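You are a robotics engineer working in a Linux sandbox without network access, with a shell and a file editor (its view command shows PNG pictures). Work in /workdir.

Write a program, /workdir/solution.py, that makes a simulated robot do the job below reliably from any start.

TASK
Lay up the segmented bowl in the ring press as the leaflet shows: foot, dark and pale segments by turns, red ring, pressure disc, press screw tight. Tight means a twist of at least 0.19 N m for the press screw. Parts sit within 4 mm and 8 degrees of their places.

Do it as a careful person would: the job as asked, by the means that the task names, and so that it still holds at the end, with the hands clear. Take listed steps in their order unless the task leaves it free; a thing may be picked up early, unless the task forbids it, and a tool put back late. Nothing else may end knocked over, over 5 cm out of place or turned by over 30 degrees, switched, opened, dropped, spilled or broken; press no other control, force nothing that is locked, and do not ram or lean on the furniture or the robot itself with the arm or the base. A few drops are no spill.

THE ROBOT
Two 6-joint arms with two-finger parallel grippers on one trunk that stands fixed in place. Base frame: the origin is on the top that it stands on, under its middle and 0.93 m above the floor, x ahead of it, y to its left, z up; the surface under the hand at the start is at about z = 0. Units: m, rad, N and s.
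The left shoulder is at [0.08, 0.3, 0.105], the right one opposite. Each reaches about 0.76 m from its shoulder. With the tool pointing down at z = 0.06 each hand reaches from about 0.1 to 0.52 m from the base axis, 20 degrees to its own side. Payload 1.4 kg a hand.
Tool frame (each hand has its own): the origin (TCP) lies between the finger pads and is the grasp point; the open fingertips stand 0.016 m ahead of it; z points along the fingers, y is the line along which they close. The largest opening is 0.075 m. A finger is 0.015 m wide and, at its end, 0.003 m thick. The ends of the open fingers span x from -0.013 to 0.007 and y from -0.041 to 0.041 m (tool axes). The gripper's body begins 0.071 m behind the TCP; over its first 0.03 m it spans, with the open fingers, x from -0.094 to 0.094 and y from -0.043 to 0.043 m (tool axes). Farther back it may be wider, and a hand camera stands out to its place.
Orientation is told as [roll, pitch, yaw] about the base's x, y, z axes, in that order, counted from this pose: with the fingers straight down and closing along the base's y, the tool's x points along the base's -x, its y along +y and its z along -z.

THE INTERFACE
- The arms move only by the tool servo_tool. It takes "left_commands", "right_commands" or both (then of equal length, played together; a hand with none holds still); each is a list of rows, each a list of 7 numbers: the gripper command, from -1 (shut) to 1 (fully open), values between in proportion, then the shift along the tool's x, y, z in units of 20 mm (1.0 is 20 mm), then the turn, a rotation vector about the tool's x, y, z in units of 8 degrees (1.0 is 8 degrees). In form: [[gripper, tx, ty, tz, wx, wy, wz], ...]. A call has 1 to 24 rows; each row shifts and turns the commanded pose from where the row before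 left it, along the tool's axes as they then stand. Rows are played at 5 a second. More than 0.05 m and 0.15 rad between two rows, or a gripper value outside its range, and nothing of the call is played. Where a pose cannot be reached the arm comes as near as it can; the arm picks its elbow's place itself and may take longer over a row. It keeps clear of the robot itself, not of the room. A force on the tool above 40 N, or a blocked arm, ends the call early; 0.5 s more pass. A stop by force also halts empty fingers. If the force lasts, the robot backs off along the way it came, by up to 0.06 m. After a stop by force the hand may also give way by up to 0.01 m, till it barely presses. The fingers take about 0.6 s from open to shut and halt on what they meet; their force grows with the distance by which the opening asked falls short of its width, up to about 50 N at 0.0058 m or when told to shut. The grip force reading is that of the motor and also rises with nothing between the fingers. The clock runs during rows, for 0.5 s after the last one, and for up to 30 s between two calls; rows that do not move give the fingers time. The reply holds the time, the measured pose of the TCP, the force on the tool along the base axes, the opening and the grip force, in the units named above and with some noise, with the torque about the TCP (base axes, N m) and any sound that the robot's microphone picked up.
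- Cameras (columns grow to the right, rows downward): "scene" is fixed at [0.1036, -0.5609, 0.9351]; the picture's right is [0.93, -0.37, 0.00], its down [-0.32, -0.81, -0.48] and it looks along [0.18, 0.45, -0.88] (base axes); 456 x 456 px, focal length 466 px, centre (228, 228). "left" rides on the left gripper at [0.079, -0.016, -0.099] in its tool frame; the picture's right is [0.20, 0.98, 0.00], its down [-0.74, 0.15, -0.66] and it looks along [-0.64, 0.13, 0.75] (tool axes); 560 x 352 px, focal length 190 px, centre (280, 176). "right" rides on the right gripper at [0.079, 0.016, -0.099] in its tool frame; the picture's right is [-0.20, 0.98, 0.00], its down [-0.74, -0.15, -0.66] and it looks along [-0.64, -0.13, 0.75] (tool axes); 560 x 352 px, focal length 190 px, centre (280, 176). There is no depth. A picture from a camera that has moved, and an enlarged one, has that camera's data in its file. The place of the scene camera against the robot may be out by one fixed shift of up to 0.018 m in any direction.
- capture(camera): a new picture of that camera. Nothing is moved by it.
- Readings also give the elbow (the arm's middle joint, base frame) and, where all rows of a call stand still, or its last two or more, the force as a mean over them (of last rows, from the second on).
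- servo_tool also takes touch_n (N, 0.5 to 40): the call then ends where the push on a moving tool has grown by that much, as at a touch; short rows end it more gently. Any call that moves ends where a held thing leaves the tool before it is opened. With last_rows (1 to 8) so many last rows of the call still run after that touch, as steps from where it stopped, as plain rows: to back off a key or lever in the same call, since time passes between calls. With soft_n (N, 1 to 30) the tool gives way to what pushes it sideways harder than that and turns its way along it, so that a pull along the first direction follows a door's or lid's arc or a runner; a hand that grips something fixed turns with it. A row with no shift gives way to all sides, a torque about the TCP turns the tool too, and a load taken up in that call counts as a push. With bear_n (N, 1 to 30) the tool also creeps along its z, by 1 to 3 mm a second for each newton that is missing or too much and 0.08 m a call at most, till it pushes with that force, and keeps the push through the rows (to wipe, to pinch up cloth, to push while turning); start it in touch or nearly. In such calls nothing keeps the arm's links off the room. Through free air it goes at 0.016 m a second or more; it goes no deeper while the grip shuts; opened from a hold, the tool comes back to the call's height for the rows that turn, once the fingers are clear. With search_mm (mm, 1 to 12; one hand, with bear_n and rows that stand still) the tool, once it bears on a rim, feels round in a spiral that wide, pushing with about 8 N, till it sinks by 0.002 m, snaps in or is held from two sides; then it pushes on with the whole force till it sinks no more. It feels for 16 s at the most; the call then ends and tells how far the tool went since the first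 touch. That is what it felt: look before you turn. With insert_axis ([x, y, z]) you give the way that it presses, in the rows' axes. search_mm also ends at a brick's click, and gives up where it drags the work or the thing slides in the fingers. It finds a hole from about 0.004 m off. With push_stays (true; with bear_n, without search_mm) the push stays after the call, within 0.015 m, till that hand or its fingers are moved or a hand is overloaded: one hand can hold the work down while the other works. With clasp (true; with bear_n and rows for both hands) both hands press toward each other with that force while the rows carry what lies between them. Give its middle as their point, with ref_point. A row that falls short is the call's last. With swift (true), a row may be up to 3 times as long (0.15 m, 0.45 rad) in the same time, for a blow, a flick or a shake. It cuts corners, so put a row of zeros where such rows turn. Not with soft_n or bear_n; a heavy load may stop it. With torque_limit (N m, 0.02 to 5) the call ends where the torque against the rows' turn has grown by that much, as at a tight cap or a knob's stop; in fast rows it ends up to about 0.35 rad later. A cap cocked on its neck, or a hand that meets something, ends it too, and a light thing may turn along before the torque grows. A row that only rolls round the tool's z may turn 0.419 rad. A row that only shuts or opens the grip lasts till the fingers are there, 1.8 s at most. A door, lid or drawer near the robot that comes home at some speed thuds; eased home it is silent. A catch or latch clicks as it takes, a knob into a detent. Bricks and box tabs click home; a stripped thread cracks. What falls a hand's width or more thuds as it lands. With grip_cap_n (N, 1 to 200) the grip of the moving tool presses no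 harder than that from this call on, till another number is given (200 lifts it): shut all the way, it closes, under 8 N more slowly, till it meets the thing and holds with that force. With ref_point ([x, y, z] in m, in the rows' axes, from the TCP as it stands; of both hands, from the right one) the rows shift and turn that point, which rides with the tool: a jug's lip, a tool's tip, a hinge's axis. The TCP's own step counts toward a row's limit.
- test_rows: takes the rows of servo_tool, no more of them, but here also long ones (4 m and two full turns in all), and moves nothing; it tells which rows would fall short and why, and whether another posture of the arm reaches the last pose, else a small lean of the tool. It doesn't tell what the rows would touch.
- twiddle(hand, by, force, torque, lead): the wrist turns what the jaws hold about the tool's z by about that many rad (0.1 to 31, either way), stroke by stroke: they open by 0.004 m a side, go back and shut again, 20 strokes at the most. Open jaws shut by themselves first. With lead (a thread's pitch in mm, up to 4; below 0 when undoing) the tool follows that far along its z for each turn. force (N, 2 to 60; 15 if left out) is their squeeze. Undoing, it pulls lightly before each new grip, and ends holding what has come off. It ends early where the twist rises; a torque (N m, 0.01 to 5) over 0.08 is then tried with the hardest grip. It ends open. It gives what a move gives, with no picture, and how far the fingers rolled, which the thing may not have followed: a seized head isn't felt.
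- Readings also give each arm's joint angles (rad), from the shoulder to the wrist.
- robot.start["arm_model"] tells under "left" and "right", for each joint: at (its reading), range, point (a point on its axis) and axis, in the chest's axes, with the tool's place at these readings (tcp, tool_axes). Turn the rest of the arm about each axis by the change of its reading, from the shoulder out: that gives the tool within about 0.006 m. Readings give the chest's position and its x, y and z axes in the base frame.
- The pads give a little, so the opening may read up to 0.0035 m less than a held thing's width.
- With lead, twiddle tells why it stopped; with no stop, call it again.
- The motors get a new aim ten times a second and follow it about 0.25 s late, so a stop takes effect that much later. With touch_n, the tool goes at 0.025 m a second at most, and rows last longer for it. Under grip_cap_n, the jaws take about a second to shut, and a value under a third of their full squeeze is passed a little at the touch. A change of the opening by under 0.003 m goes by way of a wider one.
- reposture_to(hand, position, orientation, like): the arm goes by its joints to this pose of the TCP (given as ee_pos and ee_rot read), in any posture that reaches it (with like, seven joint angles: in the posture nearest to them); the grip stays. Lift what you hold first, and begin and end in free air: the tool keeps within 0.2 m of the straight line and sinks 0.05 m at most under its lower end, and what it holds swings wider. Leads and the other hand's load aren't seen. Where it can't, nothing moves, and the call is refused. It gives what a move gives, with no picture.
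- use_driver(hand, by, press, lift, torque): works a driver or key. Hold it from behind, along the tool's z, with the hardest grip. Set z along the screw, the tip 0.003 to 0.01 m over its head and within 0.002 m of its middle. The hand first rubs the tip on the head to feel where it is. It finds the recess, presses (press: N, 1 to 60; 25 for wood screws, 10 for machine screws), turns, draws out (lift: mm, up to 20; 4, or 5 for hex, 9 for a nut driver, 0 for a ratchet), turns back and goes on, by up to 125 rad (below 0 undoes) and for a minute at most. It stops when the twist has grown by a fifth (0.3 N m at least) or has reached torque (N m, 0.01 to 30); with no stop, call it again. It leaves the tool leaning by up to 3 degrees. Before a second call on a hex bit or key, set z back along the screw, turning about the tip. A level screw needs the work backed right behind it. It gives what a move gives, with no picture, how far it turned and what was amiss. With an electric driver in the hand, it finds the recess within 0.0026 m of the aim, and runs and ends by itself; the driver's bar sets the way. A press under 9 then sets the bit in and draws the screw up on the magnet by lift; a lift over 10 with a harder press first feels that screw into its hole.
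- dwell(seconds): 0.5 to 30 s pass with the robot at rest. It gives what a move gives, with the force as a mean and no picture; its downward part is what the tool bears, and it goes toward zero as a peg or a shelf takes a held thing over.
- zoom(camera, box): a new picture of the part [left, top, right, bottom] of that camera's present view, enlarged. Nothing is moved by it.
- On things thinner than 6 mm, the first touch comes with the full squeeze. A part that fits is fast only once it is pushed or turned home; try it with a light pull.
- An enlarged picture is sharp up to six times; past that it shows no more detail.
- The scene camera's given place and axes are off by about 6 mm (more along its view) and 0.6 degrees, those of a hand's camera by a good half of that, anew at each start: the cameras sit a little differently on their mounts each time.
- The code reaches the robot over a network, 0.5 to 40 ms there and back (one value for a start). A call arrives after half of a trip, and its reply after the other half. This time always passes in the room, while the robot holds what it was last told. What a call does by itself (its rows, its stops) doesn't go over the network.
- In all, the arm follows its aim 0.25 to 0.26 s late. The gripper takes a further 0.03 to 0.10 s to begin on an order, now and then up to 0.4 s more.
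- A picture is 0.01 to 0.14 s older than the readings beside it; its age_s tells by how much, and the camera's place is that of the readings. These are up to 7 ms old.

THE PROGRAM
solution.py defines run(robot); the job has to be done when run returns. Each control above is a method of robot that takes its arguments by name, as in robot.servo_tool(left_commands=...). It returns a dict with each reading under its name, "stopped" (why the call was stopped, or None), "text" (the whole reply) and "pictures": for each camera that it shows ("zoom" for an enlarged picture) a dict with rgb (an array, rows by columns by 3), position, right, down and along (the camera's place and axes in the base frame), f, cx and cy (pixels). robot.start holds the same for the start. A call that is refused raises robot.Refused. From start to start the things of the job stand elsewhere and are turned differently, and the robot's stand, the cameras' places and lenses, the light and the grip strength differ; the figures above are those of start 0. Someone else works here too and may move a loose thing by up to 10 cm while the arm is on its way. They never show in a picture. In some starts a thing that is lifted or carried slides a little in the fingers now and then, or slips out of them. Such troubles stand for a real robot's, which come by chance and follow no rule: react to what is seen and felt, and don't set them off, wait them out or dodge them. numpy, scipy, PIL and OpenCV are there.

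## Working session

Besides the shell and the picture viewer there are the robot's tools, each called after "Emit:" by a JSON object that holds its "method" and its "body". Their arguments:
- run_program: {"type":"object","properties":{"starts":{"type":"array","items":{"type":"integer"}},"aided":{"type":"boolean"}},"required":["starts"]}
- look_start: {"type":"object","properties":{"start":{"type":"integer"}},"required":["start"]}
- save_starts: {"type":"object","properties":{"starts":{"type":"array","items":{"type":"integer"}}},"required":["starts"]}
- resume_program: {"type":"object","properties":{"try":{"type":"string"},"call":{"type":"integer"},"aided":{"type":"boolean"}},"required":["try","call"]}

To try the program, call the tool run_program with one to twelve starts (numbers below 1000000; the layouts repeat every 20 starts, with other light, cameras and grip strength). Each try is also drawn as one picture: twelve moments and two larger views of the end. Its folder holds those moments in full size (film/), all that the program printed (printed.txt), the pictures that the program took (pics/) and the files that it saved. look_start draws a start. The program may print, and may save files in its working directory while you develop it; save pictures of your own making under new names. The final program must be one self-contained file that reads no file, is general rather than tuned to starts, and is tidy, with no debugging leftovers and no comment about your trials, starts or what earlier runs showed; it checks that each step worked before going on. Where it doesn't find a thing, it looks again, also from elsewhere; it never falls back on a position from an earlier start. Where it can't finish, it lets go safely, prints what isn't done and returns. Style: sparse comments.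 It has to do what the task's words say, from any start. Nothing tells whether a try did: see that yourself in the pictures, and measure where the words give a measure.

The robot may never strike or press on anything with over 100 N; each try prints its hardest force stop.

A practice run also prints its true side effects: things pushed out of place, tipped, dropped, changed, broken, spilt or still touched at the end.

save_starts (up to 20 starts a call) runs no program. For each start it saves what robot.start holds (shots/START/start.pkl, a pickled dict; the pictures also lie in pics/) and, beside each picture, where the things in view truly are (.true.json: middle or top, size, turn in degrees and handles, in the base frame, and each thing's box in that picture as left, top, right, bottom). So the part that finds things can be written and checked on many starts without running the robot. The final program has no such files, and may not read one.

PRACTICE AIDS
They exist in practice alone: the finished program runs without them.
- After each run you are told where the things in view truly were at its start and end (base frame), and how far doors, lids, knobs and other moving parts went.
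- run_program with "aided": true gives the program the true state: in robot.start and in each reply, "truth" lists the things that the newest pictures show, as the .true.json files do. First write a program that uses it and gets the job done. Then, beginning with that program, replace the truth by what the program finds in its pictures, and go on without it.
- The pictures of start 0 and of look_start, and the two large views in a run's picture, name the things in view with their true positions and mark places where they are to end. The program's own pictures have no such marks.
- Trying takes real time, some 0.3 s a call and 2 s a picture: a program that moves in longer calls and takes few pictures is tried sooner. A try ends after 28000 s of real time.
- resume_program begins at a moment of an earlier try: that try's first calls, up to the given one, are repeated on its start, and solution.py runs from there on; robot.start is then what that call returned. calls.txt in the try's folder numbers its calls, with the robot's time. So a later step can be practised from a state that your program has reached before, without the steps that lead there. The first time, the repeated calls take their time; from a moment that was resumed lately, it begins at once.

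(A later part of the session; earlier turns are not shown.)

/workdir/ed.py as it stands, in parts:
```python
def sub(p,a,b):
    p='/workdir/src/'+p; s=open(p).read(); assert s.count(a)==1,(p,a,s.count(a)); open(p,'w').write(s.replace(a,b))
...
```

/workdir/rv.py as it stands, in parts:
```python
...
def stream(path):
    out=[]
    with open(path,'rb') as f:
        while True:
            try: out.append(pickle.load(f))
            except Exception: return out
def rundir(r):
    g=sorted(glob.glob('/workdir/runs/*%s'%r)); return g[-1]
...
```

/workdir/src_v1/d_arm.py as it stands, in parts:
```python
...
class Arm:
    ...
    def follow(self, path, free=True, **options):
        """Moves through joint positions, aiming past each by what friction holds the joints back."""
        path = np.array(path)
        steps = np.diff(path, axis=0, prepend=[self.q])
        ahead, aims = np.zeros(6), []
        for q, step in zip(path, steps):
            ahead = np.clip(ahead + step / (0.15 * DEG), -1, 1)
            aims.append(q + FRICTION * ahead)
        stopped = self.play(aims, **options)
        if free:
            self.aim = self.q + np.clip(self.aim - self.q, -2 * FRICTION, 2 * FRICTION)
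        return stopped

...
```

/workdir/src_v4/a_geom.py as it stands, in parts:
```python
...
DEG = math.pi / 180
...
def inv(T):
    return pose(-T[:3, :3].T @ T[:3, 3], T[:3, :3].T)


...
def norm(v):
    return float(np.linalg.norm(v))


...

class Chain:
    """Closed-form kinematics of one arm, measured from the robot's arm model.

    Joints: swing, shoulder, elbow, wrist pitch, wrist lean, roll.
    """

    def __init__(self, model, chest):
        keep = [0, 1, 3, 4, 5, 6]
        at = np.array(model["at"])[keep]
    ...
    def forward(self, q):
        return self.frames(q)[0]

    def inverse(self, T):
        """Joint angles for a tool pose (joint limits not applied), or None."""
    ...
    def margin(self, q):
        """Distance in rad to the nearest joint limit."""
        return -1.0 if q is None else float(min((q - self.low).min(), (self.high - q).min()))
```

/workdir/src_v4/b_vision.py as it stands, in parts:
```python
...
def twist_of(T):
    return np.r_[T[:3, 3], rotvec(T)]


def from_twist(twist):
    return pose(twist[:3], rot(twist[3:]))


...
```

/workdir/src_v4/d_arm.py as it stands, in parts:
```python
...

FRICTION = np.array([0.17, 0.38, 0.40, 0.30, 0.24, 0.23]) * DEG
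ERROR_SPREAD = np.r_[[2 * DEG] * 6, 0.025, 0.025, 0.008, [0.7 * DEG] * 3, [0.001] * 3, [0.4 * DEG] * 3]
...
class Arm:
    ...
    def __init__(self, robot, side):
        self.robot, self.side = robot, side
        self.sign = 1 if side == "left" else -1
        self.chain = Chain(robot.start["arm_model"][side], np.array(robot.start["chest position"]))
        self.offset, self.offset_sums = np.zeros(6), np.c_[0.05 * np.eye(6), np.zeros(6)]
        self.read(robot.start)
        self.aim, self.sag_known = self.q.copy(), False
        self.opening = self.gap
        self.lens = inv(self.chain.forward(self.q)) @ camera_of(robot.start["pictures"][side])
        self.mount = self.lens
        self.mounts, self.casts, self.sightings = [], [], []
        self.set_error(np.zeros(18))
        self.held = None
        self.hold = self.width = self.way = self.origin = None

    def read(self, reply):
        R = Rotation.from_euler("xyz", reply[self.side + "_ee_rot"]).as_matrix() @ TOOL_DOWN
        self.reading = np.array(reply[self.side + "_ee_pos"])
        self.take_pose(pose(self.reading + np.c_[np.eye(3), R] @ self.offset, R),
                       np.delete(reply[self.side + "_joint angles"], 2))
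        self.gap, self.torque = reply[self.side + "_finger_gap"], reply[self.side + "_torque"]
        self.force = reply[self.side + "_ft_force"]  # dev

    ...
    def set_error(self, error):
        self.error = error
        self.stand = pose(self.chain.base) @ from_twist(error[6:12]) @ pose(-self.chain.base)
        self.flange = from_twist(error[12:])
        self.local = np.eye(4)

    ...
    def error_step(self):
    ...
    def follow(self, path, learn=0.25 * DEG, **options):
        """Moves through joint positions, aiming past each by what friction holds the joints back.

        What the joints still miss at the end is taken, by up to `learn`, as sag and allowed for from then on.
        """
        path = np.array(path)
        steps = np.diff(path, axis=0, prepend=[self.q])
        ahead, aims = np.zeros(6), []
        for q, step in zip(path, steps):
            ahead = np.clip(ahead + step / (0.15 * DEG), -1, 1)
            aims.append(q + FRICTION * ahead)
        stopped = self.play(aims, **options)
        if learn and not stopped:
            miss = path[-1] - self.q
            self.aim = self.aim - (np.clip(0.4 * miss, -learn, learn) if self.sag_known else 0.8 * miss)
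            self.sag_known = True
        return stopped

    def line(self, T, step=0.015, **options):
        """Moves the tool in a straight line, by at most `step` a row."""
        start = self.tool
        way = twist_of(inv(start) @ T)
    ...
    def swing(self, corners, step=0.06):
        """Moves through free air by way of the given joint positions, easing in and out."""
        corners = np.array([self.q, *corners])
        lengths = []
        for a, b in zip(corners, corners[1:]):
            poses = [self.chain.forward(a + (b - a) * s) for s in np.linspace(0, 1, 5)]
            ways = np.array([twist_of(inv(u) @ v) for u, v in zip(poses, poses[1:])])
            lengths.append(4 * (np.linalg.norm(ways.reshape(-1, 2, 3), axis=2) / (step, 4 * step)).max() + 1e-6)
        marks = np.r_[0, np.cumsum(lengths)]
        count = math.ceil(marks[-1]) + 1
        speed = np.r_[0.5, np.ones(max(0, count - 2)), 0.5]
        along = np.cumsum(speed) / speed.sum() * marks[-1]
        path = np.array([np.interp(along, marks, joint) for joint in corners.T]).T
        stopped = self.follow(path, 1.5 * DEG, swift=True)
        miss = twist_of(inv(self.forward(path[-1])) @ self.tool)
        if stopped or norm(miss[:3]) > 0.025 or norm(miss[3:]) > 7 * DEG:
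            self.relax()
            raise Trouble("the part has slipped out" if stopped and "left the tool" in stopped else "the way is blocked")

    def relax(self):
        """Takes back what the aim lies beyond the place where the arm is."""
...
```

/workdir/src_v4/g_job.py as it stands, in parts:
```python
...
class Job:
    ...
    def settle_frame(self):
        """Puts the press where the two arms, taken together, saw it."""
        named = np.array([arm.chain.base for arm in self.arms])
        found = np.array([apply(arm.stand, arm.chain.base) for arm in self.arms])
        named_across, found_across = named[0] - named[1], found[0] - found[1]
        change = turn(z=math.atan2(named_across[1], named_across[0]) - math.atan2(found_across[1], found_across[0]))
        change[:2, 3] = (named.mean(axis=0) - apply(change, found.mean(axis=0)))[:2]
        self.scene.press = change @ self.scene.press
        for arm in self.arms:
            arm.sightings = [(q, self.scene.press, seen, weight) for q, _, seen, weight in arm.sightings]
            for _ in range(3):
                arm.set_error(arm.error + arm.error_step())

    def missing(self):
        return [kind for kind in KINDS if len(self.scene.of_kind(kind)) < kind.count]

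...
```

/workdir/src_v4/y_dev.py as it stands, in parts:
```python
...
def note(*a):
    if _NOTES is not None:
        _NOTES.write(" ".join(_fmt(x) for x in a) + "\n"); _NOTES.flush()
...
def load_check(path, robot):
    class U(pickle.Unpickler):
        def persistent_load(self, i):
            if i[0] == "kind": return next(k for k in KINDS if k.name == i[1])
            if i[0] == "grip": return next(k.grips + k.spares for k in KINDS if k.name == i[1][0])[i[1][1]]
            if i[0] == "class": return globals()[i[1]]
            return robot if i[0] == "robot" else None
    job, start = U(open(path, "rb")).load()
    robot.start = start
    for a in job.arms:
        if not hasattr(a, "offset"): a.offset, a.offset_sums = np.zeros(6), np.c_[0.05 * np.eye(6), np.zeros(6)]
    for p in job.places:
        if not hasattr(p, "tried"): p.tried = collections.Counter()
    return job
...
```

```bash
cd /workdir && cat > t53.py <<'E'
from t39 import *
import glob
np.set_printoptions(precision=1, suppress=True, linewidth=200)
class R: pass
def series(run, side):
    cs=sorted(glob.glob(run+'/check*.pkl')); ns=[int(f[-8:-4]) for f in cs]
    job=load_check(cs[0],R()); arm=job.arms[side=='right']; T=arm.chain.forward(arm.aim); out=[]
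    for n,name,kw,rep in stream(run+'/replies.pkl'):
        if n>=ns[0] and name=='servo_tool' and side+'_commands' in kw:
            for r in np.array(kw[side+'_commands']): T=T@from_twist(np.r_[r[1:4]*0.02,r[4:]*8*DEG])
            arm.read(rep)
            if rep['stopped']: T=arm.chain.forward(arm.q)
            q=arm.chain.inverse(T)
            if q is not None: out.append((n,q/DEG,(arm.q-q)/DEG,rep[side+'_ft_force']))
    return out, load_check(cs[-1],R()).arms[side=='right'].error[:6]/DEG
if __name__=='__main__':
  if len(sys.argv)>1:
    out,err=series(rundir(sys.argv[1]),sys.argv[2]); print(err)
    for n,q,d,F in [o for o in out if o[1][3]>82.5][:int(sys.argv[3])]: print(n,q,d,F)
  else:
    for run in sorted(glob.glob('runs/023_*'))+sorted(glob.glob('runs/022_*')):
        for side in ('left','right'):
            out,err=series(run,side)
            o=[x for x in out if x[1][3]>84 and norm(x[3])<7]
            if o: print(run[5:],side[0],'err4 %.1f'%err[3],len(o),'cmd',np.median([x[1][3] for x in o]).round(1),'meas',np.percentile([x[1][3]+x[2][3] for x in o],[10,50,90]),'diff',np.percentile([x[2][3] for x in o],[10,50,90]))
E
python t53.py; python t53.py 023_start36 right 45
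```

```text
023_start22 l err4 1.6 4 cmd 85.3 meas [83.6 84.7 85.4] diff [-1.1 -0.8 -0.6]
023_start22 r err4 2.1 2 cmd 85.1 meas [82.2 83.3 84.4] diff [-2.  -1.7 -1.5]
023_start23 l err4 1.8 1 cmd 85.6 meas [85.1 85.1 85.1] diff [-0.5 -0.5 -0.5]
023_start23 r err4 2.2 5 cmd 84.7 meas [84.1 84.5 85.9] diff [-1.1 -0.3 -0.1]
023_start24 l err4 2.2 35 cmd 97.0 meas [81.8 82.5 83.4] diff [-15.7 -14.  -13.2]
023_start24 r err4 -0.0 35 cmd 86.0 meas [85.  85.7 86.5] diff [-0.8 -0.4  0.4]
023_start27 r err4 2.0 9 cmd 87.4 meas [85.4 86.5 86.7] diff [-1.  -0.8 -0.5]
023_start29 l err4 1.3 1 cmd 84.4 meas [84. 84. 84.] diff [-0.4 -0.4 -0.4]
023_start29 r err4 4.4 9 cmd 87.2 meas [84.3 84.5 84.6] diff [-3.4 -3.  -0.9]
023_start30 l err4 -0.2 2 cmd 86.6 meas [86.4 87.9 89.5] diff [0.2 1.4 2.5]
023_start30 r err4 2.4 5 cmd 86.0 meas [84.1 86.1 86.3] diff [-0.   0.1  0.2]
023_start31 r err4 -0.2 8 cmd 85.0 meas [84.6 85.3 85.5] diff [-0.4  0.3  0.6]
023_start33 l err4 0.9 3 cmd 86.0 meas [84.9 85.3 86.7] diff [-0.7 -0.6 -0.3]
023_start33 r err4 -0.4 5 cmd 85.7 meas [84.4 85.5 86.2] diff [-0.8 -0.7 -0.1]
023_start34 l err4 -2.2 6 cmd 85.1 meas [85.  85.4 86. ] diff [-0.1  0.4  0.8]
023_start34 r err4 1.4 5 cmd 85.6 meas [83.8 85.3 86.1] diff [-1.1 -0.4  0.2]
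023_start36 l err4 1.3 9 cmd 85.7 meas [84.3 85.1 85.8] diff [-0.8 -0.4  0.1]
023_start36 r err4 4.2 57 cmd 86.4 meas [82.4 83.2 84.9] diff [-4.9 -2.9 -1. ]
023_start37 l err4 0.6 1 cmd 86.1 meas [86.5 86.5 86.5] diff [0.4 0.4 0.4]
023_start37 r err4 -0.4 4 cmd 86.0 meas [85.4 86.3 86.8] diff [-0.3  0.3  0.6]
022_start1 l err4 -0.1 2 cmd 86.3 meas [85.3 85.4 85.4] diff [-1.  -1.  -0.9]
022_start1 r err4 -1.6 4 cmd 85.2 meas [83.7 84.7 85.7] diff [-0.7 -0.5 -0.4]
022_start12 l err4 0.2 1 cmd 84.4 meas [84.2 84.2 84.2] diff [-0.2 -0.2 -0.2]
022_start12 r err4 0.8 10 cmd 85.3 meas [84.  84.7 85.5] diff [-1.  -0.7 -0.4]
022_start15 r err4 3.0 9 cmd 87.4 meas [84.5 85.5 85.6] diff [-2.6 -1.9 -1.2]
022_start3 l err4 1.9 11 cmd 85.2 meas [84.1 85.  86.9] diff [-0.7 -0.1  0.8]
022_start3 r err4 2.1 4 cmd 86.8 meas [85.4 86.3 87. ] diff [-0.6 -0.6 -0.5]
022_start4 l err4 2.0 1 cmd 86.6 meas [84.6 84.6 84.6] diff [-2. -2. -2.]
022_start4 r err4 -0.4 12 cmd 85.3 meas [85.  85.7 86.7] diff [-0.1  0.3  1. ]
022_start6 r err4 -0.6 1 cmd 84.7 meas [85.6 85.6 85.6] diff [0.9 0.9 0.9]
022_start8 l err4 0.2 5 cmd 85.2 meas [84.5 85.8 86.6] diff [-0.3 -0.   0.3]
022_start8 r err4 4.2 9 cmd 86.4 meas [83.8 84.  84.1] diff [-3.2 -2.3 -0.4]
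[-1.4  1.2 -0.4  4.2 -0.1 -4.1]
137 [-17.4  -9.2  96.6  83.1  89.4   3.4] [ 0.2  0.3 -0.6 -0.1  0.2  0.3] [1.0, -0.1, 1.0]
204 [ 63.8  51.2  36.5  84.2  82.5 -53.5] [-0.1 -0.9  1.  -1.1  0.2  0.1] [-1.3, -3.6, -2.0]
236 [-16.9  -9.1  96.8  82.7  89.8   4.1] [ 1.  -0.3  0.2 -0.3  0.1  0.1] [1.4, -0.6, 0.9]
451 [ 37.8  43.9  37.8  86.4  83.2 -25.6] [-0.   0.3 -0.4 -4.3  0.5  0.3] [-4.6, -2.5, -2.6]
453 [ 37.1  41.   44.8  82.7  82.4 -26.1] [ 0.2  0.3 -0.  -0.   0.4  0.2] [2.2, 1.3, 0.7]
455 [ 37.8  44.2  40.5  85.5  84.1 -24.8] [-0.1 -0.8  1.2 -2.9 -0.3 -0. ] [-1.6, -2.4, -1.6]
456 [ 37.5  44.4  40.3  85.8  84.2 -25.4] [ 0.1 -1.   1.2 -3.3 -0.2  0.3] [0.2, -1.0, -1.0]
457 [ 37.7  44.6  40.1  86.   84.  -25. ] [-0.   0.5 -1.2 -3.6  0.1  0. ] [-1.8, -1.1, -2.4]
458 [ 37.5  43.7  41.   86.3  83.8 -25.1] [-0.   0.5 -0.3 -3.7  0.2  0.1] [1.8, 1.7, -0.6]
459 [ 37.7  43.8  39.9  86.6  84.  -25.1] [-0.  -0.1  0.9 -3.9  0.2  0.2] [4.0, 2.2, 0.2]
532 [ 34.5  41.8  44.1  85.6  81.  106.7] [-0.1  0.2  0.6 -2.8  0.1 -0.2] [-2.6, -1.0, -2.4]
534 [ 34.5  43.9  43.6  87.5  81.  106.5] [-0.1  0.   0.1 -4.7 -0.1 -0.4] [-0.3, -0.4, -1.2]
536 [ 34.4  42.5  46.   86.8  81.1 106.8] [ 0.1  0.4  0.4 -3.6 -0.1 -0.3] [1.6, 0.5, -0.2]
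537 [ 34.   43.4  45.   87.   80.7 106.4] [ 0.2 -0.2  0.9 -3.9  0.1 -0. ] [1.7, 2.4, 0.1]
538 [ 34.3  43.2  44.8  87.2  81.  106.5] [ 0.1 -0.1  1.  -4.1 -0.1 -0.2] [2.5, 2.7, 0.3]
539 [ 34.   43.3  44.7  87.5  80.8 106.4] [ 0.1 -0.2  0.7 -4.7 -0.  -0.3] [0.8, 0.3, -0.4]
540 [ 34.4  43.4  45.7  87.7  81.1 106.8] [-0.2  0.1  0.4 -4.5 -0.2 -0.4] [2.6, 1.7, 0.7]
541 [ 34.5  42.1  50.9  83.3  81.3 106.6] [-0.3  0.4  0.8 -0.3 -0.4 -0.3] [-2.5, -2.0, -1.9]
562 [ 34.6  41.9  46.7  86.6  81.2 107. ] [-0.  -0.9  2.  -3.3 -0.2 -0.2] [-1.5, -1.8, -0.9]
576 [ 49.5  45.4  34.1  86.3 106.5  75.9] [-0.1 -1.5  4.2 -3.  -1.  -0.6] [-1.2, -2.9, -2.2]
578 [ 49.2  47.1  33.8  87.  106.4  76.2] [ 0.1 -1.   1.9 -4.2 -0.6 -0.2] [0.2, -1.2, -1.1]
580 [ 49.2  46.8  34.4  87.9 106.1  75.7] [ 0.1 -0.6  2.3 -4.7 -0.4 -0.3] [-1.3, -1.9, -1.8]
581 [ 49.1  46.5  33.2  88.3 106.1  76.3] [ 0.  -0.3  0.8 -5.8 -0.5 -0.5] [-2.6, -3.5, -2.1]
582 [ 49.4  46.4  34.5  88.4 106.4  76.1] [-0.1 -0.6  1.4 -5.2 -0.7 -0.4] [-3.4, -3.1, -2.1]
583 [ 49.2  47.1  35.   88.5 106.2  76.3] [-0.  -1.   2.1 -5.3 -0.5 -0.5] [1.9, 1.6, -0.1]
584 [ 49.3  46.8  33.5  89.  106.3  76.2] [-0.1 -0.8  2.9 -5.7 -0.5 -0.5] [-1.2, -0.8, -2.6]
585 [ 49.3  47.5  39.   86.4 106.2  76.4] [-0.1 -0.   0.4 -2.9 -0.5 -0.4] [-2.3, -1.8, -0.2]
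587 [ 49.5  46.6  39.   86.5 106.4  76.2] [-0.2 -0.   1.6 -3.1 -0.8 -0.2] [1.3, 1.7, 0.6]
588 [ 48.8  43.2  45.   83.2 106.3  75.6] [ 0.2  0.4  0.7 -0.2 -0.5  0. ] [-0.3, 0.4, 0.0]
590 [ 49.2  44.1  43.9  83.1 106.9  76.3] [ 0.1 -0.7  1.6 -0.3 -0.6 -0.2] [0.9, 1.0, 0.6]
591 [ 48.9  44.   44.7  83.  106.4  75.8] [ 0.1 -0.6  1.4 -0.5 -0.2 -0.3] [0.0, -1.2, -0.3]
592 [ 49.1  44.1  43.9  83.1 106.5  76.3] [ 0.2 -0.3  0.7 -0.1 -0.2 -0.3] [-2.1, -3.4, -1.8]
593 [ 48.9  43.4  44.7  83.1 106.5  75.8] [ 0.1  0.1  0.9 -0.1 -0.3 -0. ] [2.9, 3.0, 1.0]
594 [ 49.1  44.   44.4  83.1 106.5  76. ] [ 0.  -0.2  0.3  0.  -0.2 -0.2] [0.6, 1.3, 1.2]
598 [ 48.8  45.8  41.1  86.6 106.8  75.9] [ 0.1 -0.6  1.5 -2.7 -0.5 -0.2] [-2.0, -1.8, -0.4]
599 [ 49.4  46.8  39.5  84.6 106.2  76.4] [-0.2 -0.7  1.5 -1.3 -0.2 -0.6] [-0.6, -1.5, -1.0]
601 [ 49.7  47.1  39.1  84.6 105.9  76.4] [-0.2 -0.9  1.9 -1.4 -0.2 -0.2] [-1.5, -1.8, -0.9]
602 [ 49.6  47.2  39.   84.3 106.   75.9] [-0.1 -1.   2.  -1.2 -0.2  0.1] [0.3, -1.0, -0.1]
603 [ 49.5  47.3  38.9  84.1 105.9  76. ] [-0.  -0.1  0.6 -0.9 -0.1 -0.1] [-2.3, -3.1, -1.8]
604 [ 49.6  46.3  39.9  83.9 105.8  76. ] [-0.1 -0.1  1.5 -0.9 -0.4 -0.2] [2.8, 4.0, 3.3]
605 [ 49.5  47.2  38.8  83.7 106.3  76.3] [-0.2 -0.4  0.6 -0.8 -0.6 -0.5] [1.2, 3.1, 1.1]
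616 [ 49.   45.5  41.9  84.1 106.2  75.9] [ 0.1 -0.7  1.7 -0.8 -0.3 -0.1] [-1.8, -3.2, -1.0]
617 [ 49.7  47.6  38.1  84.4 106.4  76.4] [-0.2 -0.8  2.1 -1.4 -0.4 -0.1] [2.2, 2.0, 1.3]
619 [ 49.7  47.4  38.   84.5 105.8  75.6] [-0.4 -0.6  1.4 -1.5 -0.  -0.1] [2.0, 1.7, -0.5]
620 [ 49.8  47.3  39.1  84.6 105.9  76.1] [-0.2 -0.6  1.4 -1.5 -0.2 -0.4] [1.5, 2.5, 0.6]
```

```bash
cd /workdir && grep -n "margin" src/*.py | cut -c1-170; cat src/f_plan.py
```

```text
src/a_geom.py:140:    def margin(self, q):
src/d_arm.py:63:    def margin(self, T):
src/d_arm.py:64:        return self.chain.margin(self.inverse(T))
src/d_arm.py:66:    def eased(self, T, margin=2 * DEG):
src/d_arm.py:71:            if self.margin(leaned) > margin:
src/d_arm.py:209:        if min(self.chain.margin(q) for q in path) < 0:
src/f_plan.py:33:        margin = min(arm.margin(tool), arm.margin(shift(z=max(rise / 2, rise - 0.015)) @ tool))
src/f_plan.py:34:        if margin < spare or arm.margin(shift(z=rise) @ tool) < spare - 6.5 * DEG:
src/f_plan.py:37:        return (6 * DEG / margin) ** 1.5 + (reach / 0.5) ** 6 + (0.1 / reach) ** 4
src/g_job.py:477:        if min(arm.chain.margin(q) for q in path) < 0:
src/g_job.py:505:        angles = [angle for angle in np.arange(-58, 69, 3) * DEG if arm.margin(tool_at(angle)) > 3 * DEG]
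# ---------------------------------------------------------------- planning

class Move:
    """Who takes which part how, and where it goes (None: to its goal)."""

    def __init__(self, cost, arm, part, grip, stop=None):
        self.cost, self.arm, self.part, self.grip, self.stop = cost, arm, part, grip, stop

    def possible(self):
        return self.arm.clears_body(self.part.T @ self.grip.way_in)

    def to(self, stop, cost):
        return Move(cost, self.arm, self.part, self.grip, stop)


def first_possible(moves, count):
    return list(itertools.islice((move for move in moves if move.possible), count))


class Planner:
    def __init__(self, scene, arms):
        self.scene, self.arms = scene, arms

    def obstacles(self, but=()):
        fixed = [] if self.scene.press is None else [(shape, self.scene.press) for shape in KEEP_OUT]
        return self.scene.items(but=but) + fixed

    def reach_cost(self, arm, tool, rise=0.03, spare=2.5 * DEG):
        """How awkward a tool pose is for an arm that also has to rise from it; None if out of reach."""
        if tool[2, 2] > -0.42 or arm.sign * tool[1, 3] < -0.16:
            return None
        margin = min(arm.margin(tool), arm.margin(shift(z=max(rise / 2, rise - 0.015)) @ tool))
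        if margin < spare or arm.margin(shift(z=rise) @ tool) < spare - 6.5 * DEG:
            return None
        reach = norm(tool[:2, 3] - arm.chain.base[:2])
        return (6 * DEG / margin) ** 1.5 + (reach / 0.5) ** 6 + (0.1 / reach) ** 4

    def room_cost(self, tool, T, part, gap):
        """How tight it is for the hand at a part that rests at T; None if too tight."""
        hand = hand_bulk(round(gap * 1000))
        others = self.obstacles([part])
        room = min(lowest(hand, tool) - lowest(part.kind.shape, T), clearance(hand, tool, others))
        if room > 0.0005:
            room = min(room, clearance(hand, shift(z=0.02) @ tool, others))
        return None if room < 0.0005 else 0.004 / (room + 0.001)

    def opening(self, part, T, grip):
        """The widest useful opening for taking a part at T, and what it costs; None if the hand has no room."""
        for extra, penalty in ((0.013, 0), (0.009, 0.5), (0.006, 1.5)):
            gap = min(OPEN, grip.width + extra)
            cost = self.room_cost(T @ grip.way_in, T, part, gap)
            if cost is not None and (cost < 1.2 or extra < 0.01):
                return gap, cost + penalty
        return None

    def pick_cost(self, arm, part, grip):
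        cost = self.reach_cost(arm, part.T @ grip.way_in, part.lift)
        found = None if cost is None else self.opening(part, part.T, grip)
        return found and cost + found[1] + grip.cost

    def picks(self, parts, spare=False):
        """The ways to take up one of the parts, cheapest first."""
        moves = []
        for part, arm in itertools.product(parts, self.arms):
            for grip in part.kind.grips + part.kind.spares * spare:
                cost = self.pick_cost(arm, part, grip)
                if cost:
                    moves.append(Move(cost + 2 * part.failures + 8 * ((arm, grip) in part.bad_grips), arm, part, grip))
        return sorted(moves, key=lambda move: move.cost)

    def best_goal(self, arm, part, goals, G, width, spare=2.5 * DEG):
        """The cheapest of the goal poses for a part held by G, with its cost; None if there is none."""
        costs = [(self.reach_cost(arm, T @ G, part.kind.rise, spare), i) for i, T in enumerate(goals)]
        for cost, i in sorted(pair for pair in costs if pair[0] is not None)[:4]:
            if self.room_cost(goals[i] @ G, goals[i], part, width + 0.005) is not None:
                return goals[i], cost
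        return None

    def spots(self, part, near):
        """Free, flat places on the mat where a part can be set down, nearest first."""
        radius = np.linalg.norm(part.kind.shape.corners - part.kind.shape.corners.mean(axis=0), axis=1).max()
        radius = min(radius, 0.068)
        cells = int(radius / 0.01) + 1
        flat = cv2.blur(self.scene.mat.astype(np.float32), (2 * cells + 1,) * 2, borderType=cv2.BORDER_CONSTANT)
        closed = cv2.morphologyEx(self.scene.mat.astype(np.uint8), cv2.MORPH_CLOSE, np.ones((7, 7)))
        level = cv2.erode(closed, np.ones((2 * cells + 1,) * 2), borderValue=0) * (flat > 0.4)
        spots = self.scene.cells[::2, ::2][level[::2, ::2] > 0]
        spots = spots[np.argsort(np.linalg.norm(spots[:, :2] - near[:2], axis=1))]
        others, pillar = self.obstacles([part]), Shape().solid(slab(ngon(radius, 8), 0, 0.04))
        return list(itertools.islice((spot for spot in spots if clearance(pillar, pose(spot), others) > 0.006), 60))

    @staticmethod
    def stops(kind, spots, rests):
        """The poses of a part that rests on one of the spots, turned like one of `rests` but for its heading."""
        poses = []
        for rest, yaw in itertools.product(rests, range(0, 360, 30)):
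            R = rot(UP * yaw * DEG) @ rest
            corners = kind.shape.corners @ R.T
            foot = np.r_[(corners.min(axis=0) + corners.max(axis=0))[:2] / 2, corners[:, 2].min()]
            poses.append(pose(-foot, R))
        return [pose(spot) @ T for spot in spots for T in poses]

    def plan(self, parts, goals, tried):
        """The next move that brings one of the parts to one of the goals, or nearer to it; grips tried there cost more."""
        finishes = {}
        for arm, grip in itertools.product(self.arms, parts[0].kind.grips):
            found = grip.final and self.best_goal(arm, parts[0], goals, grip.G, grip.width)
            if found:
                finishes[arm, grip] = found[1] + grip.cost + 2 * tried[arm, grip]
        direct = [move.to(None, move.cost + finishes[move.arm, move.grip])
                  for move in self.picks(parts) if (move.arm, move.grip) in finishes]
        best = next((move for move in sorted(direct, key=lambda move: move.cost) if move.possible), None)
        if best is None or best.cost > 6:
            picks = self.picks(parts, spare=True)
            indirect = self.by_way_of_stop(picks, finishes, np.array([0.29, 0.6 * goals[0][1, 3]]))
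            if indirect and (best is None or indirect.cost + 2.5 < best.cost):
                best = indirect
            if best is None:
                best = self.aside(picks)
        return best

    def by_way_of_stop(self, picks, finishes, near):
        """A move to a place on the mat from which another grip reaches the goal."""
        picks = first_possible((move for move in picks if not move.grip.rests), 24)
        if not picks:
            return None
        part = picks[0].part
        rest = max(part.kind.rests, key=lambda R: R[2] @ part.T[2, :3])
        finishes = sorted((((arm, grip), cost) for (arm, grip), cost in finishes.items()
                           if abs(rest[2] @ grip.G[:3, 1]) < 0.2 and rest[2] @ grip.G[:3, 2] < 0), key=lambda item: item[1])[:90]
        onward = []
        for T in self.stops(part.kind, self.spots(part, near)[::2], [rest]):
            costs = [(self.reach_cost(arm, T @ grip.G), cost, i) for i, ((arm, grip), cost) in enumerate(finishes)]
            costs = [(reach + cost, i) for reach, cost, i in costs if reach is not None]
            onward += [(cost, T, finishes[i][0]) for cost, i in sorted(costs)[:2]]
        onward.sort(key=lambda option: option[0])
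        options = []
        for (cost, T, finish), move in itertools.product(onward[:400], picks):
            reach = self.reach_cost(move.arm, T @ move.grip.G)
            if reach is not None:
                options.append((cost + move.cost + reach, T, move, finish))
        options.sort(key=lambda option: option[0])
        best = None
        for cost, T, move, (arm, grip) in options[:200]:
            if best and cost + 0.6 > best.cost:
                break
            leave = self.room_cost(T @ move.grip.G, T, move.part, move.grip.width + 0.01)
            take = leave and self.opening(move.part, T, grip)
            if take and (best is None or cost + leave + take[1] < best.cost):
                if move.arm.clears_body(T @ move.grip.G) and arm.clears_body(T @ grip.G):
                    best = move.to(T, cost + leave + take[1])
        return best

    def aside(self, picks):
        """A move that takes a part to some other free place on the mat."""
        for move in first_possible(picks, 12):
            here = move.part.T[:3, 3]
            spots = self.spots(move.part, (here + move.arm.chain.base + (0.5, 0, 0)) / 2.5)
            T = self.any_stop(move.arm, move.part, move.grip, move.grip.G, [s for s in spots if norm(s - here) > 0.06])
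            if T is not None:
                return move.to(T, move.cost)
        return None

    def any_stop(self, arm, part, grip, G, spots):
        """A pose on one of the spots in which the arm can leave a part that it holds by G."""
        stops = self.stops(part.kind, spots, grip.rests or part.kind.rests)
        costs = [(self.reach_cost(arm, T @ G), i) for i, T in enumerate(stops)]
        for _, i in sorted((cost + 2 * i / len(stops), i) for cost, i in costs if cost is not None)[:150]:
            tool = stops[i] @ G
            if self.room_cost(tool, stops[i], part, grip.width + 0.01) is not None and arm.clears_body(tool):
                return stops[i]
        return None

    def route(self, arm, goal):
        """Joint positions by way of which the arm gets to `goal` high enough over everything."""
        others = self.obstacles([arm.held]) + STANDS
        others += [(hand_bulk(75), other.tool) for other in self.arms if other is not arm]
        moving = [(hand_bulk(round(max(arm.gap, arm.opening) * 1000)), np.eye(4))]
        if arm.held:
            moving.append((arm.held.kind.shape, arm.hold))

        def room(q):
            tool = arm.forward(q)
            return min(min(clearance(shape, tool @ T, others), lowest(shape, tool @ T) - 2 * MAT_TOP) for shape, T in moving)

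        def raised(q, height):
            for _ in range(20):
                if arm.forward(q)[2, 3] < height:
                    q = q - 2 * DEG * np.eye(6)[1 if q[1] > 0 else 2]
            return q

        def lifted(q, height):
            tool = arm.forward(q)
            over, lean = arm.over(tool, height - tool[2, 3])
            return arm.inverse(over) if tool[2, 3] < height and lean < 1 else q

        ends = np.array([room(arm.q), room(goal)])
        best = None
        for height, up in itertools.product((0, 0.09, 0.11, 0.14, 0.17, 0.21, 0.25, 0.3), (raised, lifted)):
            corners = [arm.q, up(arm.q, height), up(goal, height), goal]
            path = np.vstack([np.linspace(a, b, 1 + math.ceil(abs(b - a).max() / (6 * DEG) + apart(
                arm.forward(a), arm.forward(b)) / 0.03), endpoint=False) for a, b in zip(corners, corners[1:])])
            worst = FAR
            for q in path:
                gone = np.array([abs(q - end).max() for end in (arm.q, goal)])
                worst = min(worst, room(q) - min(0.018, *(ends - 0.002 + 0.02 * gone)))
                if best and worst < best[0]:
                    break
            if best is None or worst > best[0] + 0.002:
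                best = worst, corners[1:]
            if worst >= 0:
                break
        note("route" if best[0] > -0.004 else "TIGHT route", height, best[0], ends)  # dev
        return best[1]
```

```bash
cd /workdir && cat > t54.py <<'E'
import glob,re,numpy as np
for run in sorted(glob.glob('runs/023_*')):
    k=0; name=''
    for l in open(run+'/notes.txt'):
        if l.startswith('MOVE'): k=0; name=l[:60].strip()
        if l.startswith('   tries'):
            k+=1
            v=np.array(l.split('[')[1].split(']')[0].split(),float)
            if np.hypot(*v[:2])>2.2: print(run[9:],name,k,l.strip())
E
python t54.py | cut -c1-140
```

```text
start24 MOVE 906 1245 red segment at 67.5 degrees left [244.8 85.6 2 2 tries 4 [3.8 -1.1 13.0 -0.6 -2.2 -0.0]
start24 MOVE 906 1245 red segment at 67.5 degrees left [244.8 85.6 2 3 tries 4 [7.4 2.3 15.5 -0.0 -3.4 0.2]
start24 MOVE 906 1245 red segment at 67.5 degrees left [244.8 85.6 2 4 tries 4 [14.7 -4.9 15.4 -1.3 -4.6 -0.1]
start24 MOVE 906 1245 red segment at 67.5 degrees left [244.8 85.6 2 5 tries 4 [17.1 -0.7 15.6 -0.4 -5.2 0.3]
start24 MOVE 906 1245 red segment at 67.5 degrees left [244.8 85.6 2 6 tries 4 [23.8 -7.1 12.9 -1.9 -6.0 0.0]
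start24 MOVE 906 1245 red segment at 67.5 degrees left [244.8 85.6 2 7 tries 4 [29.6 -3.2 14.1 -1.5 -7.1 1.3]
start24 MOVE 906 1245 red segment at 67.5 degrees left [244.8 85.6 2 8 tries 4 [14.1 -5.4 13.2 -1.8 -4.2 0.0]
start24 MOVE 906 1245 red segment at 67.5 degrees left [244.8 85.6 2 9 tries 4 [13.5 -2.7 13.5 -1.3 -4.4 1.0]
start24 MOVE 906 1245 red segment at 67.5 degrees left [244.8 85.6 2 10 tries 4 [12.5 -6.0 12.9 -1.7 -4.1 -0.1]
start24 MOVE 906 1245 red segment at 67.5 degrees left [244.8 85.6 2 11 tries 4 [13.2 -0.5 12.8 -0.6 -4.1 1.3]
start29 MOVE 530 577 red segment at 22.5 degrees right [340.9 -401.6 1 tries 4 [-0.2 3.5 -2.0 0.8 0.1 -0.3]
start36 MOVE 378 438 red segment at 337.5 degrees right [166.2 -354. 1 tries 4 [-5.1 2.3 1.0 0.8 1.2 0.0]
start36 MOVE 378 438 red segment at 337.5 degrees right [166.2 -354. 2 tries 4 [7.4 -3.9 12.5 -0.0 -0.1 -0.0]
start36 MOVE 378 438 red segment at 337.5 degrees right [166.2 -354. 3 tries 4 [6.1 0.8 13.5 1.1 -0.0 -0.2]
start36 MOVE 378 438 red segment at 337.5 degrees right [166.2 -354. 4 tries 4 [5.5 -4.9 12.3 -0.1 0.0 -0.1]
start36 MOVE 378 438 red segment at 337.5 degrees right [166.2 -354. 5 tries 4 [3.4 2.2 13.0 1.3 0.7 -0.2]
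start36 MOVE 378 438 red segment at 337.5 degrees right [166.2 -354. 6 tries 4 [1.6 -2.0 12.2 0.3 0.8 -0.1]
start36 MOVE 467 522 red segment at 22.5 degrees right [340.7 -291.9 1 tries 4 [-0.6 7.9 -3.5 2.3 0.6 -0.2]
start36 MOVE 467 522 red segment at 22.5 degrees right [340.7 -291.9 3 tries 4 [0.6 -2.3 0.2 -0.5 -0.1 -0.1]
start36 MOVE 504 563 red segment at 67.5 degrees right [339.8 -211.6 1 tries 4 [3.8 10.9 1.7 4.3 -1.5 0.1]
start36 MOVE 504 563 red segment at 67.5 degrees right [339.8 -211.6 3 tries 4 [-2.9 -7.2 2.2 -1.6 0.4 -0.0]
start36 MOVE 504 563 red segment at 67.5 degrees right [339.8 -211.6 4 tries 4 [2.7 1.8 3.1 0.6 -0.3 -0.1]
start36 MOVE 504 563 red segment at 67.5 degrees right [339.8 -211.6 7 tries 4 [-1.2 -3.1 -3.9 -0.9 0.3 0.0]
start36 MOVE 753 1028 red segment at 67.5 degrees left [247.4 88.3 2 2 tries 4 [3.5 -0.6 13.9 -0.7 -2.4 0.1]
start36 MOVE 753 1028 red segment at 67.5 degrees left [247.4 88.3 2 3 tries 4 [5.9 2.6 14.2 0.3 -2.9 0.2]
start36 MOVE 753 1028 red segment at 67.5 degrees left [247.4 88.3 2 4 tries 4 [17.5 -4.6 13.0 -1.3 -5.0 -0.0]
start36 MOVE 753 1028 red segment at 67.5 degrees left [247.4 88.3 2 5 tries 4 [15.0 -2.2 13.2 -0.9 -4.6 0.1]
start36 MOVE 753 1028 red segment at 67.5 degrees left [247.4 88.3 2 6 tries 4 [17.1 -9.1 13.0 -2.3 -4.9 -0.3]
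start36 MOVE 753 1028 red segment at 67.5 degrees left [247.4 88.3 2 7 tries 4 [16.7 -3.2 13.4 -1.0 -4.8 0.4]
start36 MOVE 753 1028 red segment at 67.5 degrees left [247.4 88.3 2 8 tries 4 [16.9 -7.9 7.2 -1.8 -4.3 -0.2]
start36 MOVE 753 1028 red segment at 67.5 degrees left [247.4 88.3 2 9 tries 4 [15.6 0.9 6.8 -0.3 -4.0 0.7]
start36 MOVE 753 1028 red segment at 67.5 degrees left [247.4 88.3 2 10 tries 4 [14.0 1.4 4.5 0.1 -3.6 0.3]
start36 MOVE 753 1028 red segment at 67.5 degrees left [247.4 88.3 2 11 tries 4 [13.5 9.7 5.7 2.1 -3.8 1.2]
start36 MOVE 910 1155 red segment at 67.5 degrees left [219.7 264.4 2 tries 4 [3.8 -0.2 14.5 -0.7 -2.2 0.1]
start36 MOVE 910 1155 red segment at 67.5 degrees left [219.7 264.4 3 tries 4 [8.2 2.1 14.7 0.0 -3.1 0.3]
start36 MOVE 910 1155 red segment at 67.5 degrees left [219.7 264.4 4 tries 4 [19.0 -4.1 14.5 -1.2 -5.3 0.2]
start36 MOVE 910 1155 red segment at 67.5 degrees left [219.7 264.4 5 tries 4 [14.2 -3.1 -9.8 -0.3 -2.0 0.4]
start36 MOVE 910 1155 red segment at 67.5 degrees left [219.7 264.4 6 tries 4 [9.3 -7.0 -8.8 -1.1 -0.6 -0.4]
start36 MOVE 910 1155 red segment at 67.5 degrees left [219.7 264.4 7 tries 4 [-0.5 2.5 -7.1 0.7 1.0 0.2]
start36 MOVE 1.01e+03 1245 red segment at 247.5 degrees right [322.5 4 tries 4 [-3.4 -8.6 12.3 -3.1 1.6 0.2]
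start36 MOVE 1.01e+03 1245 red segment at 247.5 degrees right [322.5 5 tries 4 [-3.3 -2.2 13.1 -2.3 1.5 -0.2]
start36 MOVE 1.01e+03 1245 red segment at 247.5 degrees right [322.5 6 tries 4 [-2.4 -7.4 10.1 -2.8 1.3 0.0]
start36 MOVE 1.01e+03 1245 red segment at 247.5 degrees right [322.5 7 tries 4 [7.1 7.1 1.1 1.6 -1.6 0.1]
start36 MOVE 1.01e+03 1245 red segment at 247.5 degrees right [322.5 8 tries 4 [3.0 0.7 0.5 0.0 -0.7 0.1]
start36 MOVE 1.01e+03 1245 red segment at 247.5 degrees right [322.5 9 tries 4 [-4.7 -0.5 -4.8 0.4 1.2 0.3]
start36 MOVE 1.01e+03 1245 red segment at 247.5 degrees right [322.5 10 tries 4 [-5.9 -6.9 -2.2 -1.7 1.5 0.0]
start36 MOVE 1.01e+03 1245 red segment at 247.5 degrees right [322.5 11 tries 4 [-3.2 -0.7 -2.0 -0.2 0.7 0.1]
start36 MOVE 1.27e+03 1487 red segment at 292.5 degrees right [283.7 3 tries 4 [-0.9 3.5 13.5 0.3 1.8 -0.1]
start36 MOVE 1.27e+03 1487 red segment at 292.5 degrees right [283.7 4 tries 4 [-2.4 -3.3 13.1 -1.1 2.3 -0.0]
start36 MOVE 1.27e+03 1487 red segment at 292.5 degrees right [283.7 5 tries 4 [-2.8 2.8 13.8 0.2 2.4 -0.1]
start36 MOVE 1.27e+03 1487 red segment at 292.5 degrees right [283.7 6 tries 4 [-2.4 -3.0 11.7 -1.1 2.3 0.2]
start36 MOVE 1.27e+03 1487 red segment at 292.5 degrees right [283.7 7 tries 4 [-2.8 5.1 12.4 0.4 2.2 -0.5]
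start36 MOVE 1.27e+03 1487 red segment at 292.5 degrees right [283.7 8 tries 4 [-2.5 -2.2 9.0 -0.6 1.9 -0.1]
start36 MOVE 1.27e+03 1487 red segment at 292.5 degrees right [283.7 9 tries 4 [-4.2 6.3 13.1 0.4 2.2 -0.6]
start36 MOVE 1.27e+03 1487 red segment at 292.5 degrees right [283.7 10 tries 4 [-8.2 -1.8 11.6 -0.5 3.4 0.0]
start36 MOVE 1.27e+03 1487 red segment at 292.5 degrees right [283.7 11 tries 4 [-13.1 5.6 24.7 0.6 5.5 -0.6]
start37 MOVE 199 222 walnut segment at 0 degrees left [359.3 134.7 2 5 tries 4 [0.1 3.4 1.8 0.8 -0.3 0.2]
start37 MOVE 199 222 walnut segment at 0 degrees left [359.3 134.7 2 7 tries 4 [0.1 3.9 1.3 0.8 -0.2 0.4]
start37 MOVE 199 222 walnut segment at 0 degrees left [359.3 134.7 2 9 tries 4 [-0.5 5.3 0.1 1.2 -0.0 0.4]
start37 MOVE 199 222 walnut segment at 0 degrees left [359.3 134.7 2 11 tries 4 [-1.5 6.0 0.8 1.3 0.2 0.5]
start37 MOVE 608 818 red segment at 22.5 degrees right [216.4 -390.0 4 tries 0 [-1.0 2.0 0.8 0.7 0.5 -0.3]
```

```bash
cd /workdir && cat > e2.py <<'E'
from ed import *
sub('src/d_arm.py', '''        self.offset, self.offset_sums =''', '''        self.low, self.high = self.chain.low.copy(), self.chain.high.copy()
        self.offset, self.offset_sums =''')
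sub('src/d_arm.py', '''    def margin(self, T):
        return self.chain.margin(self.inverse(T))
''', '''    def margin(self, T):
        return margin_of(self.inverse(T), self.low, self.high)

    def narrow_range(self):
        """The joints' end stops go by their true angles, so an error of the readings takes from their range."""
        self.low = np.maximum(self.low, self.chain.low - 1.3 * self.error[:6] - DEG)
        self.high = np.minimum(self.high, self.chain.high - 1.3 * self.error[:6] + DEG)
''')
sub('src/a_geom.py', '''    def margin(self, q):
        """Distance in rad to the nearest joint limit."""
        return -1.0 if q is None else float(min((q - self.low).min(), (self.high - q).min()))''', '''    def reaches(self, path):
        return all(margin_of(q, self.low, self.high) >= 0 for q in path)''')
sub('src/a_geom.py', '''class Chain:''', '''def margin_of(q, low, high):
    """Distance in rad to the nearest joint limit."""
    return -1.0 if q is None else float(min((q - low).min(), (high - q).min()))


class Chain:''')
sub('src/d_arm.py', '''        if min(self.chain.margin(q) for q in path) < 0:''', '''        if not self.chain.reaches(path):''')
sub('src/g_job.py', '''        if min(arm.chain.margin(q) for q in path) < 0:''', '''        if not arm.chain.reaches(path):''')
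sub('src/d_arm.py', '''        """Moves through joint positions, aiming past each by what friction holds the joints back.

        What the joints still miss at the end is taken, by up to `learn`, as sag and allowed for from then on.
        """''', '''        """Moves through joint positions, aiming past each by what friction holds the joints back."""''')
sub('src/d_arm.py', '''        if learn and not stopped:
            miss = path[-1] - self.q
            self.aim = self.aim - (np.clip(0.4 * miss, -learn, learn) if self.sag_known else 0.8 * miss)
            self.sag_known = True
        return stopped
''', '''        if learn and not stopped:
            self.learn_sag(path[-1] - self.q, learn)
        return stopped

    def learn_sag(self, miss, most):
        """What the joints miss at the end of a free move is allowed for from then on."""
        self.aim = self.aim - (np.clip(0.4 * miss, -most, most) if self.sag_known else 0.8 * miss)
        self.sag_known = True
''')
sub('src/d_arm.py', '''        stopped = self.follow(path, 1.5 * DEG, swift=True)
        miss = twist_of(inv(self.forward(path[-1])) @ self.tool)
''', '''        stopped = self.follow(path, 0, swift=True)
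        if not stopped and path[-1, PITCH] - 2 * DEG > self.q[PITCH] > 80 * DEG:
            note("END STOP", self.side, self.q[PITCH] / DEG, self.high[PITCH] / DEG)  # dev
            self.high[PITCH] = path[-1, PITCH] = self.q[PITCH]
        miss = twist_of(inv(self.forward(path[-1])) @ self.tool)
''')
sub('src/d_arm.py', '''"left the tool" in stopped else "the way is blocked")
''', '''"left the tool" in stopped else "the way is blocked")
        self.learn_sag(path[-1] - self.q, 1.5 * DEG)
''')
sub('src/d_arm.py', '''FRICTION = ''', '''PITCH = 3
FRICTION = ''')
sub('src/g_job.py', '''                arm.set_error(arm.error + arm.error_step())

    def missing''', '''                arm.set_error(arm.error + arm.error_step())
            arm.narrow_range()

    def missing''')
sub('src/y_dev.py', '''    for p in job.places:
        if not''', '''    for a in job.arms:
        if not hasattr(a, "low"): a.low, a.high = a.chain.low.copy(), a.chain.high.copy(); a.narrow_range()
    for p in job.places:
        if not''')
E
python e2.py; ./lg.sh 023_start36 'MOVE 753' 110 'hold|press |steer' | tail -32; grep -n "TROUBLE" runs/023_start36/notes.txt
```

```text
found 1406 red [426.6 -42.3 22.3 -21.4 11.9 -143.9] 0.909 0
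gone 1406 red [400.0 -48.5 80.0 0.1 -0.4 -118.9]
TROUBLE 1405 the part is not where it was
MOVE 1.16e+03 1409 red 292.5 right [362.8 41.8 77.9 5.3 -11.5 -28.7] 15 5.6 False
found 1412 red [361.0 48.4 78.6 -26.1 -11.3 -40.6] 0.72 1
gone 1412 red [368.4 -72.7 79.8 -0.8 -1.3 -159.7]
gone 1412 red [373.0 121.0 24.9 -26.6 -34.1 -143.6]
gone 1412 screw [516.3 277.0 109.1 -15.1 12.9 15.9]
TROUBLE 1411 the part lies otherwise than thought
found 1416 screw [463.3 154.8 29.9 91.1 -3.0 -97.0] 0.586 1
MOVE 1.17e+03 1415 red 292.5 right [303.0 13.3 77.4 -0.1 -0.7 59.4] 6 6.35 [286.7 -195.7 24.2 0.0 0.0 -60.0]
found 1418 red [374.7 -70.0 88.0 -24.2 -28.8 26.8] 0.562 0
found 1418 red [341.5 78.1 53.2 -1.3 -5.1 -122.1] 0.707 0
near 1420 0.705 0.931 [-1.0 0.2 1.1 -0.1 0.6 -0.2]
near 1422 0.699 0.971 [0.6 0.2 -0.5 -0.4 -0.4 0.2]
grasp off [-0.7 -0.2 -0.5 -0.1 0.5 0.4]
in hand [0.4 -0.0 1.6 0.9 -1.6 -0.3]
set down [0.2 -0.4 -0.2 -0.2 0.1 -0.1]
MOVE 1.19e+03 1433 red 292.5 right [374.7 -70.0 88.0 -24.2 -28.8 26.8] 5 0.738 [350.0 -170.0 24.2 0.0 0.0 0.0]
found 1436 red [375.1 121.9 30.5 -21.6 33.9 75.0] 0.644 0
found 1436 red [538.8 26.0 23.9 3.6 -53.4 171.5] 0.499 0
gone 1436 red [341.5 78.1 53.2 -1.3 -5.1 -122.1]
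near 1438 0.333 0.484 [-0.7 2.6 -1.9 1.1 0.2 3.9]
TROUBLE 1437 the part is not where it was
MOVE 1.21e+03 1441 red 292.5 right [374.4 -72.3 83.4 -26.8 -26.5 29.5] 6 3.31 [350.0 -170.0 24.2 0.0 0.0 0.0]
found 1444 red [403.3 -69.6 69.5 -20.7 -31.6 31.8] 0.585 0
near 1446 0.333 0.424 [-0.3 0.6 -1.5 1.7 -0.5 4.4]
TROUBLE 1445 the part is not where it was
found 1450 screw [539.2 292.7 105.8 -17.2 13.5 43.8] 0.487 0
MOVE 1.22e+03 1449 red 292.5 left [376.3 -72.3 81.0 -23.3 -22.0 27.5] 16 5.78 [313.3 135.7 24.2 0.0 0.0 120.0]
TROUBLE 1452 no room for the fingers
found 1457 red [423.7 -87.8 23.7 -12.2 -47.9 -116.2] 0.61 0
961:TROUBLE 817 the part is not where it was
1193:TROUBLE 1127 the part does not go into its place
1195:TROUBLE 1130 the way is blocked
1197:TROUBLE 1133 the way is blocked
1199:TROUBLE 1137 the way is blocked
1210:TROUBLE 1154 the hand met something
1429:TROUBLE 1351 the part is not where it was
1472:TROUBLE 1369 the part is not where it was
1525:TROUBLE 1405 the part is not where it was
1539:TROUBLE 1411 the part lies otherwise than thought
1568:TROUBLE 1437 the part is not where it was
1582:TROUBLE 1445 the part is not where it was
1595:TROUBLE 1452 no room for the fingers
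1632:TROUBLE 1481 the part is not where it was
1740:TROUBLE 1587 the part does not go into its place
1799:TROUBLE 1631 the part is not where it was
1869:TROUBLE 1682 the part is not where it was
1887:TROUBLE 1691 the part is not where it was
1946:TROUBLE 1729 the part is not where it was
1964:TROUBLE 1735 the part is not where it was
1983:TROUBLE 1742 the part lies otherwise than thought
2003:TROUBLE 1750 the part lies otherwise than thought
2027:TROUBLE 1759 the part lies otherwise than thought
2100:TROUBLE 1812 the part is not where it was
2129:TROUBLE 1822 the part is not where it was
2160:TROUBLE 1849 the part lies otherwise than thought
2228:TROUBLE 1884 the part is not where it was
2244:TROUBLE 1892 the part is not where it was
2276:TROUBLE 1902 the part lies otherwise than thought
2293:TROUBLE 1909 the part lies otherwise than thoughtTraceback (most recent call last):
  File "/workdir/e2.py", line 2, in <module>
    sub('src/d_arm.py', '''        self.offset, self.offset_sums =''', '''        self.low, self.high = self.chain.low.copy(), self.chain.high.copy()
    ~~~^^^^^^^^^^^^^^^^^^^^^^^^^^^^^^^^^^^^^^^^^^^^^^^^^^^^^^^^^^^^^^^^^^^^^^^^^^^^^^^^^^^^^^^^^^^^^^^^^^^^^^^^^^^^^^^^^^^^^^^^^^^^^^^^^^^^^^^^^^^^^^
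            self.offset, self.offset_sums =''')
            ^^^^^^^^^^^^^^^^^^^^^^^^^^^^^^^^^^^
  File "/workdir/ed.py", line 3, in sub
    p='/workdir/src/'+p; s=open(p).read(); assert s.count(a)==1,(p,a,s.count(a)); open(p,'w').write(s.replace(a,b))
                           ~~~~^^^
FileNotFoundError: [Errno 2] No such file or directory: '/workdir/src/src/d_arm.py'
```

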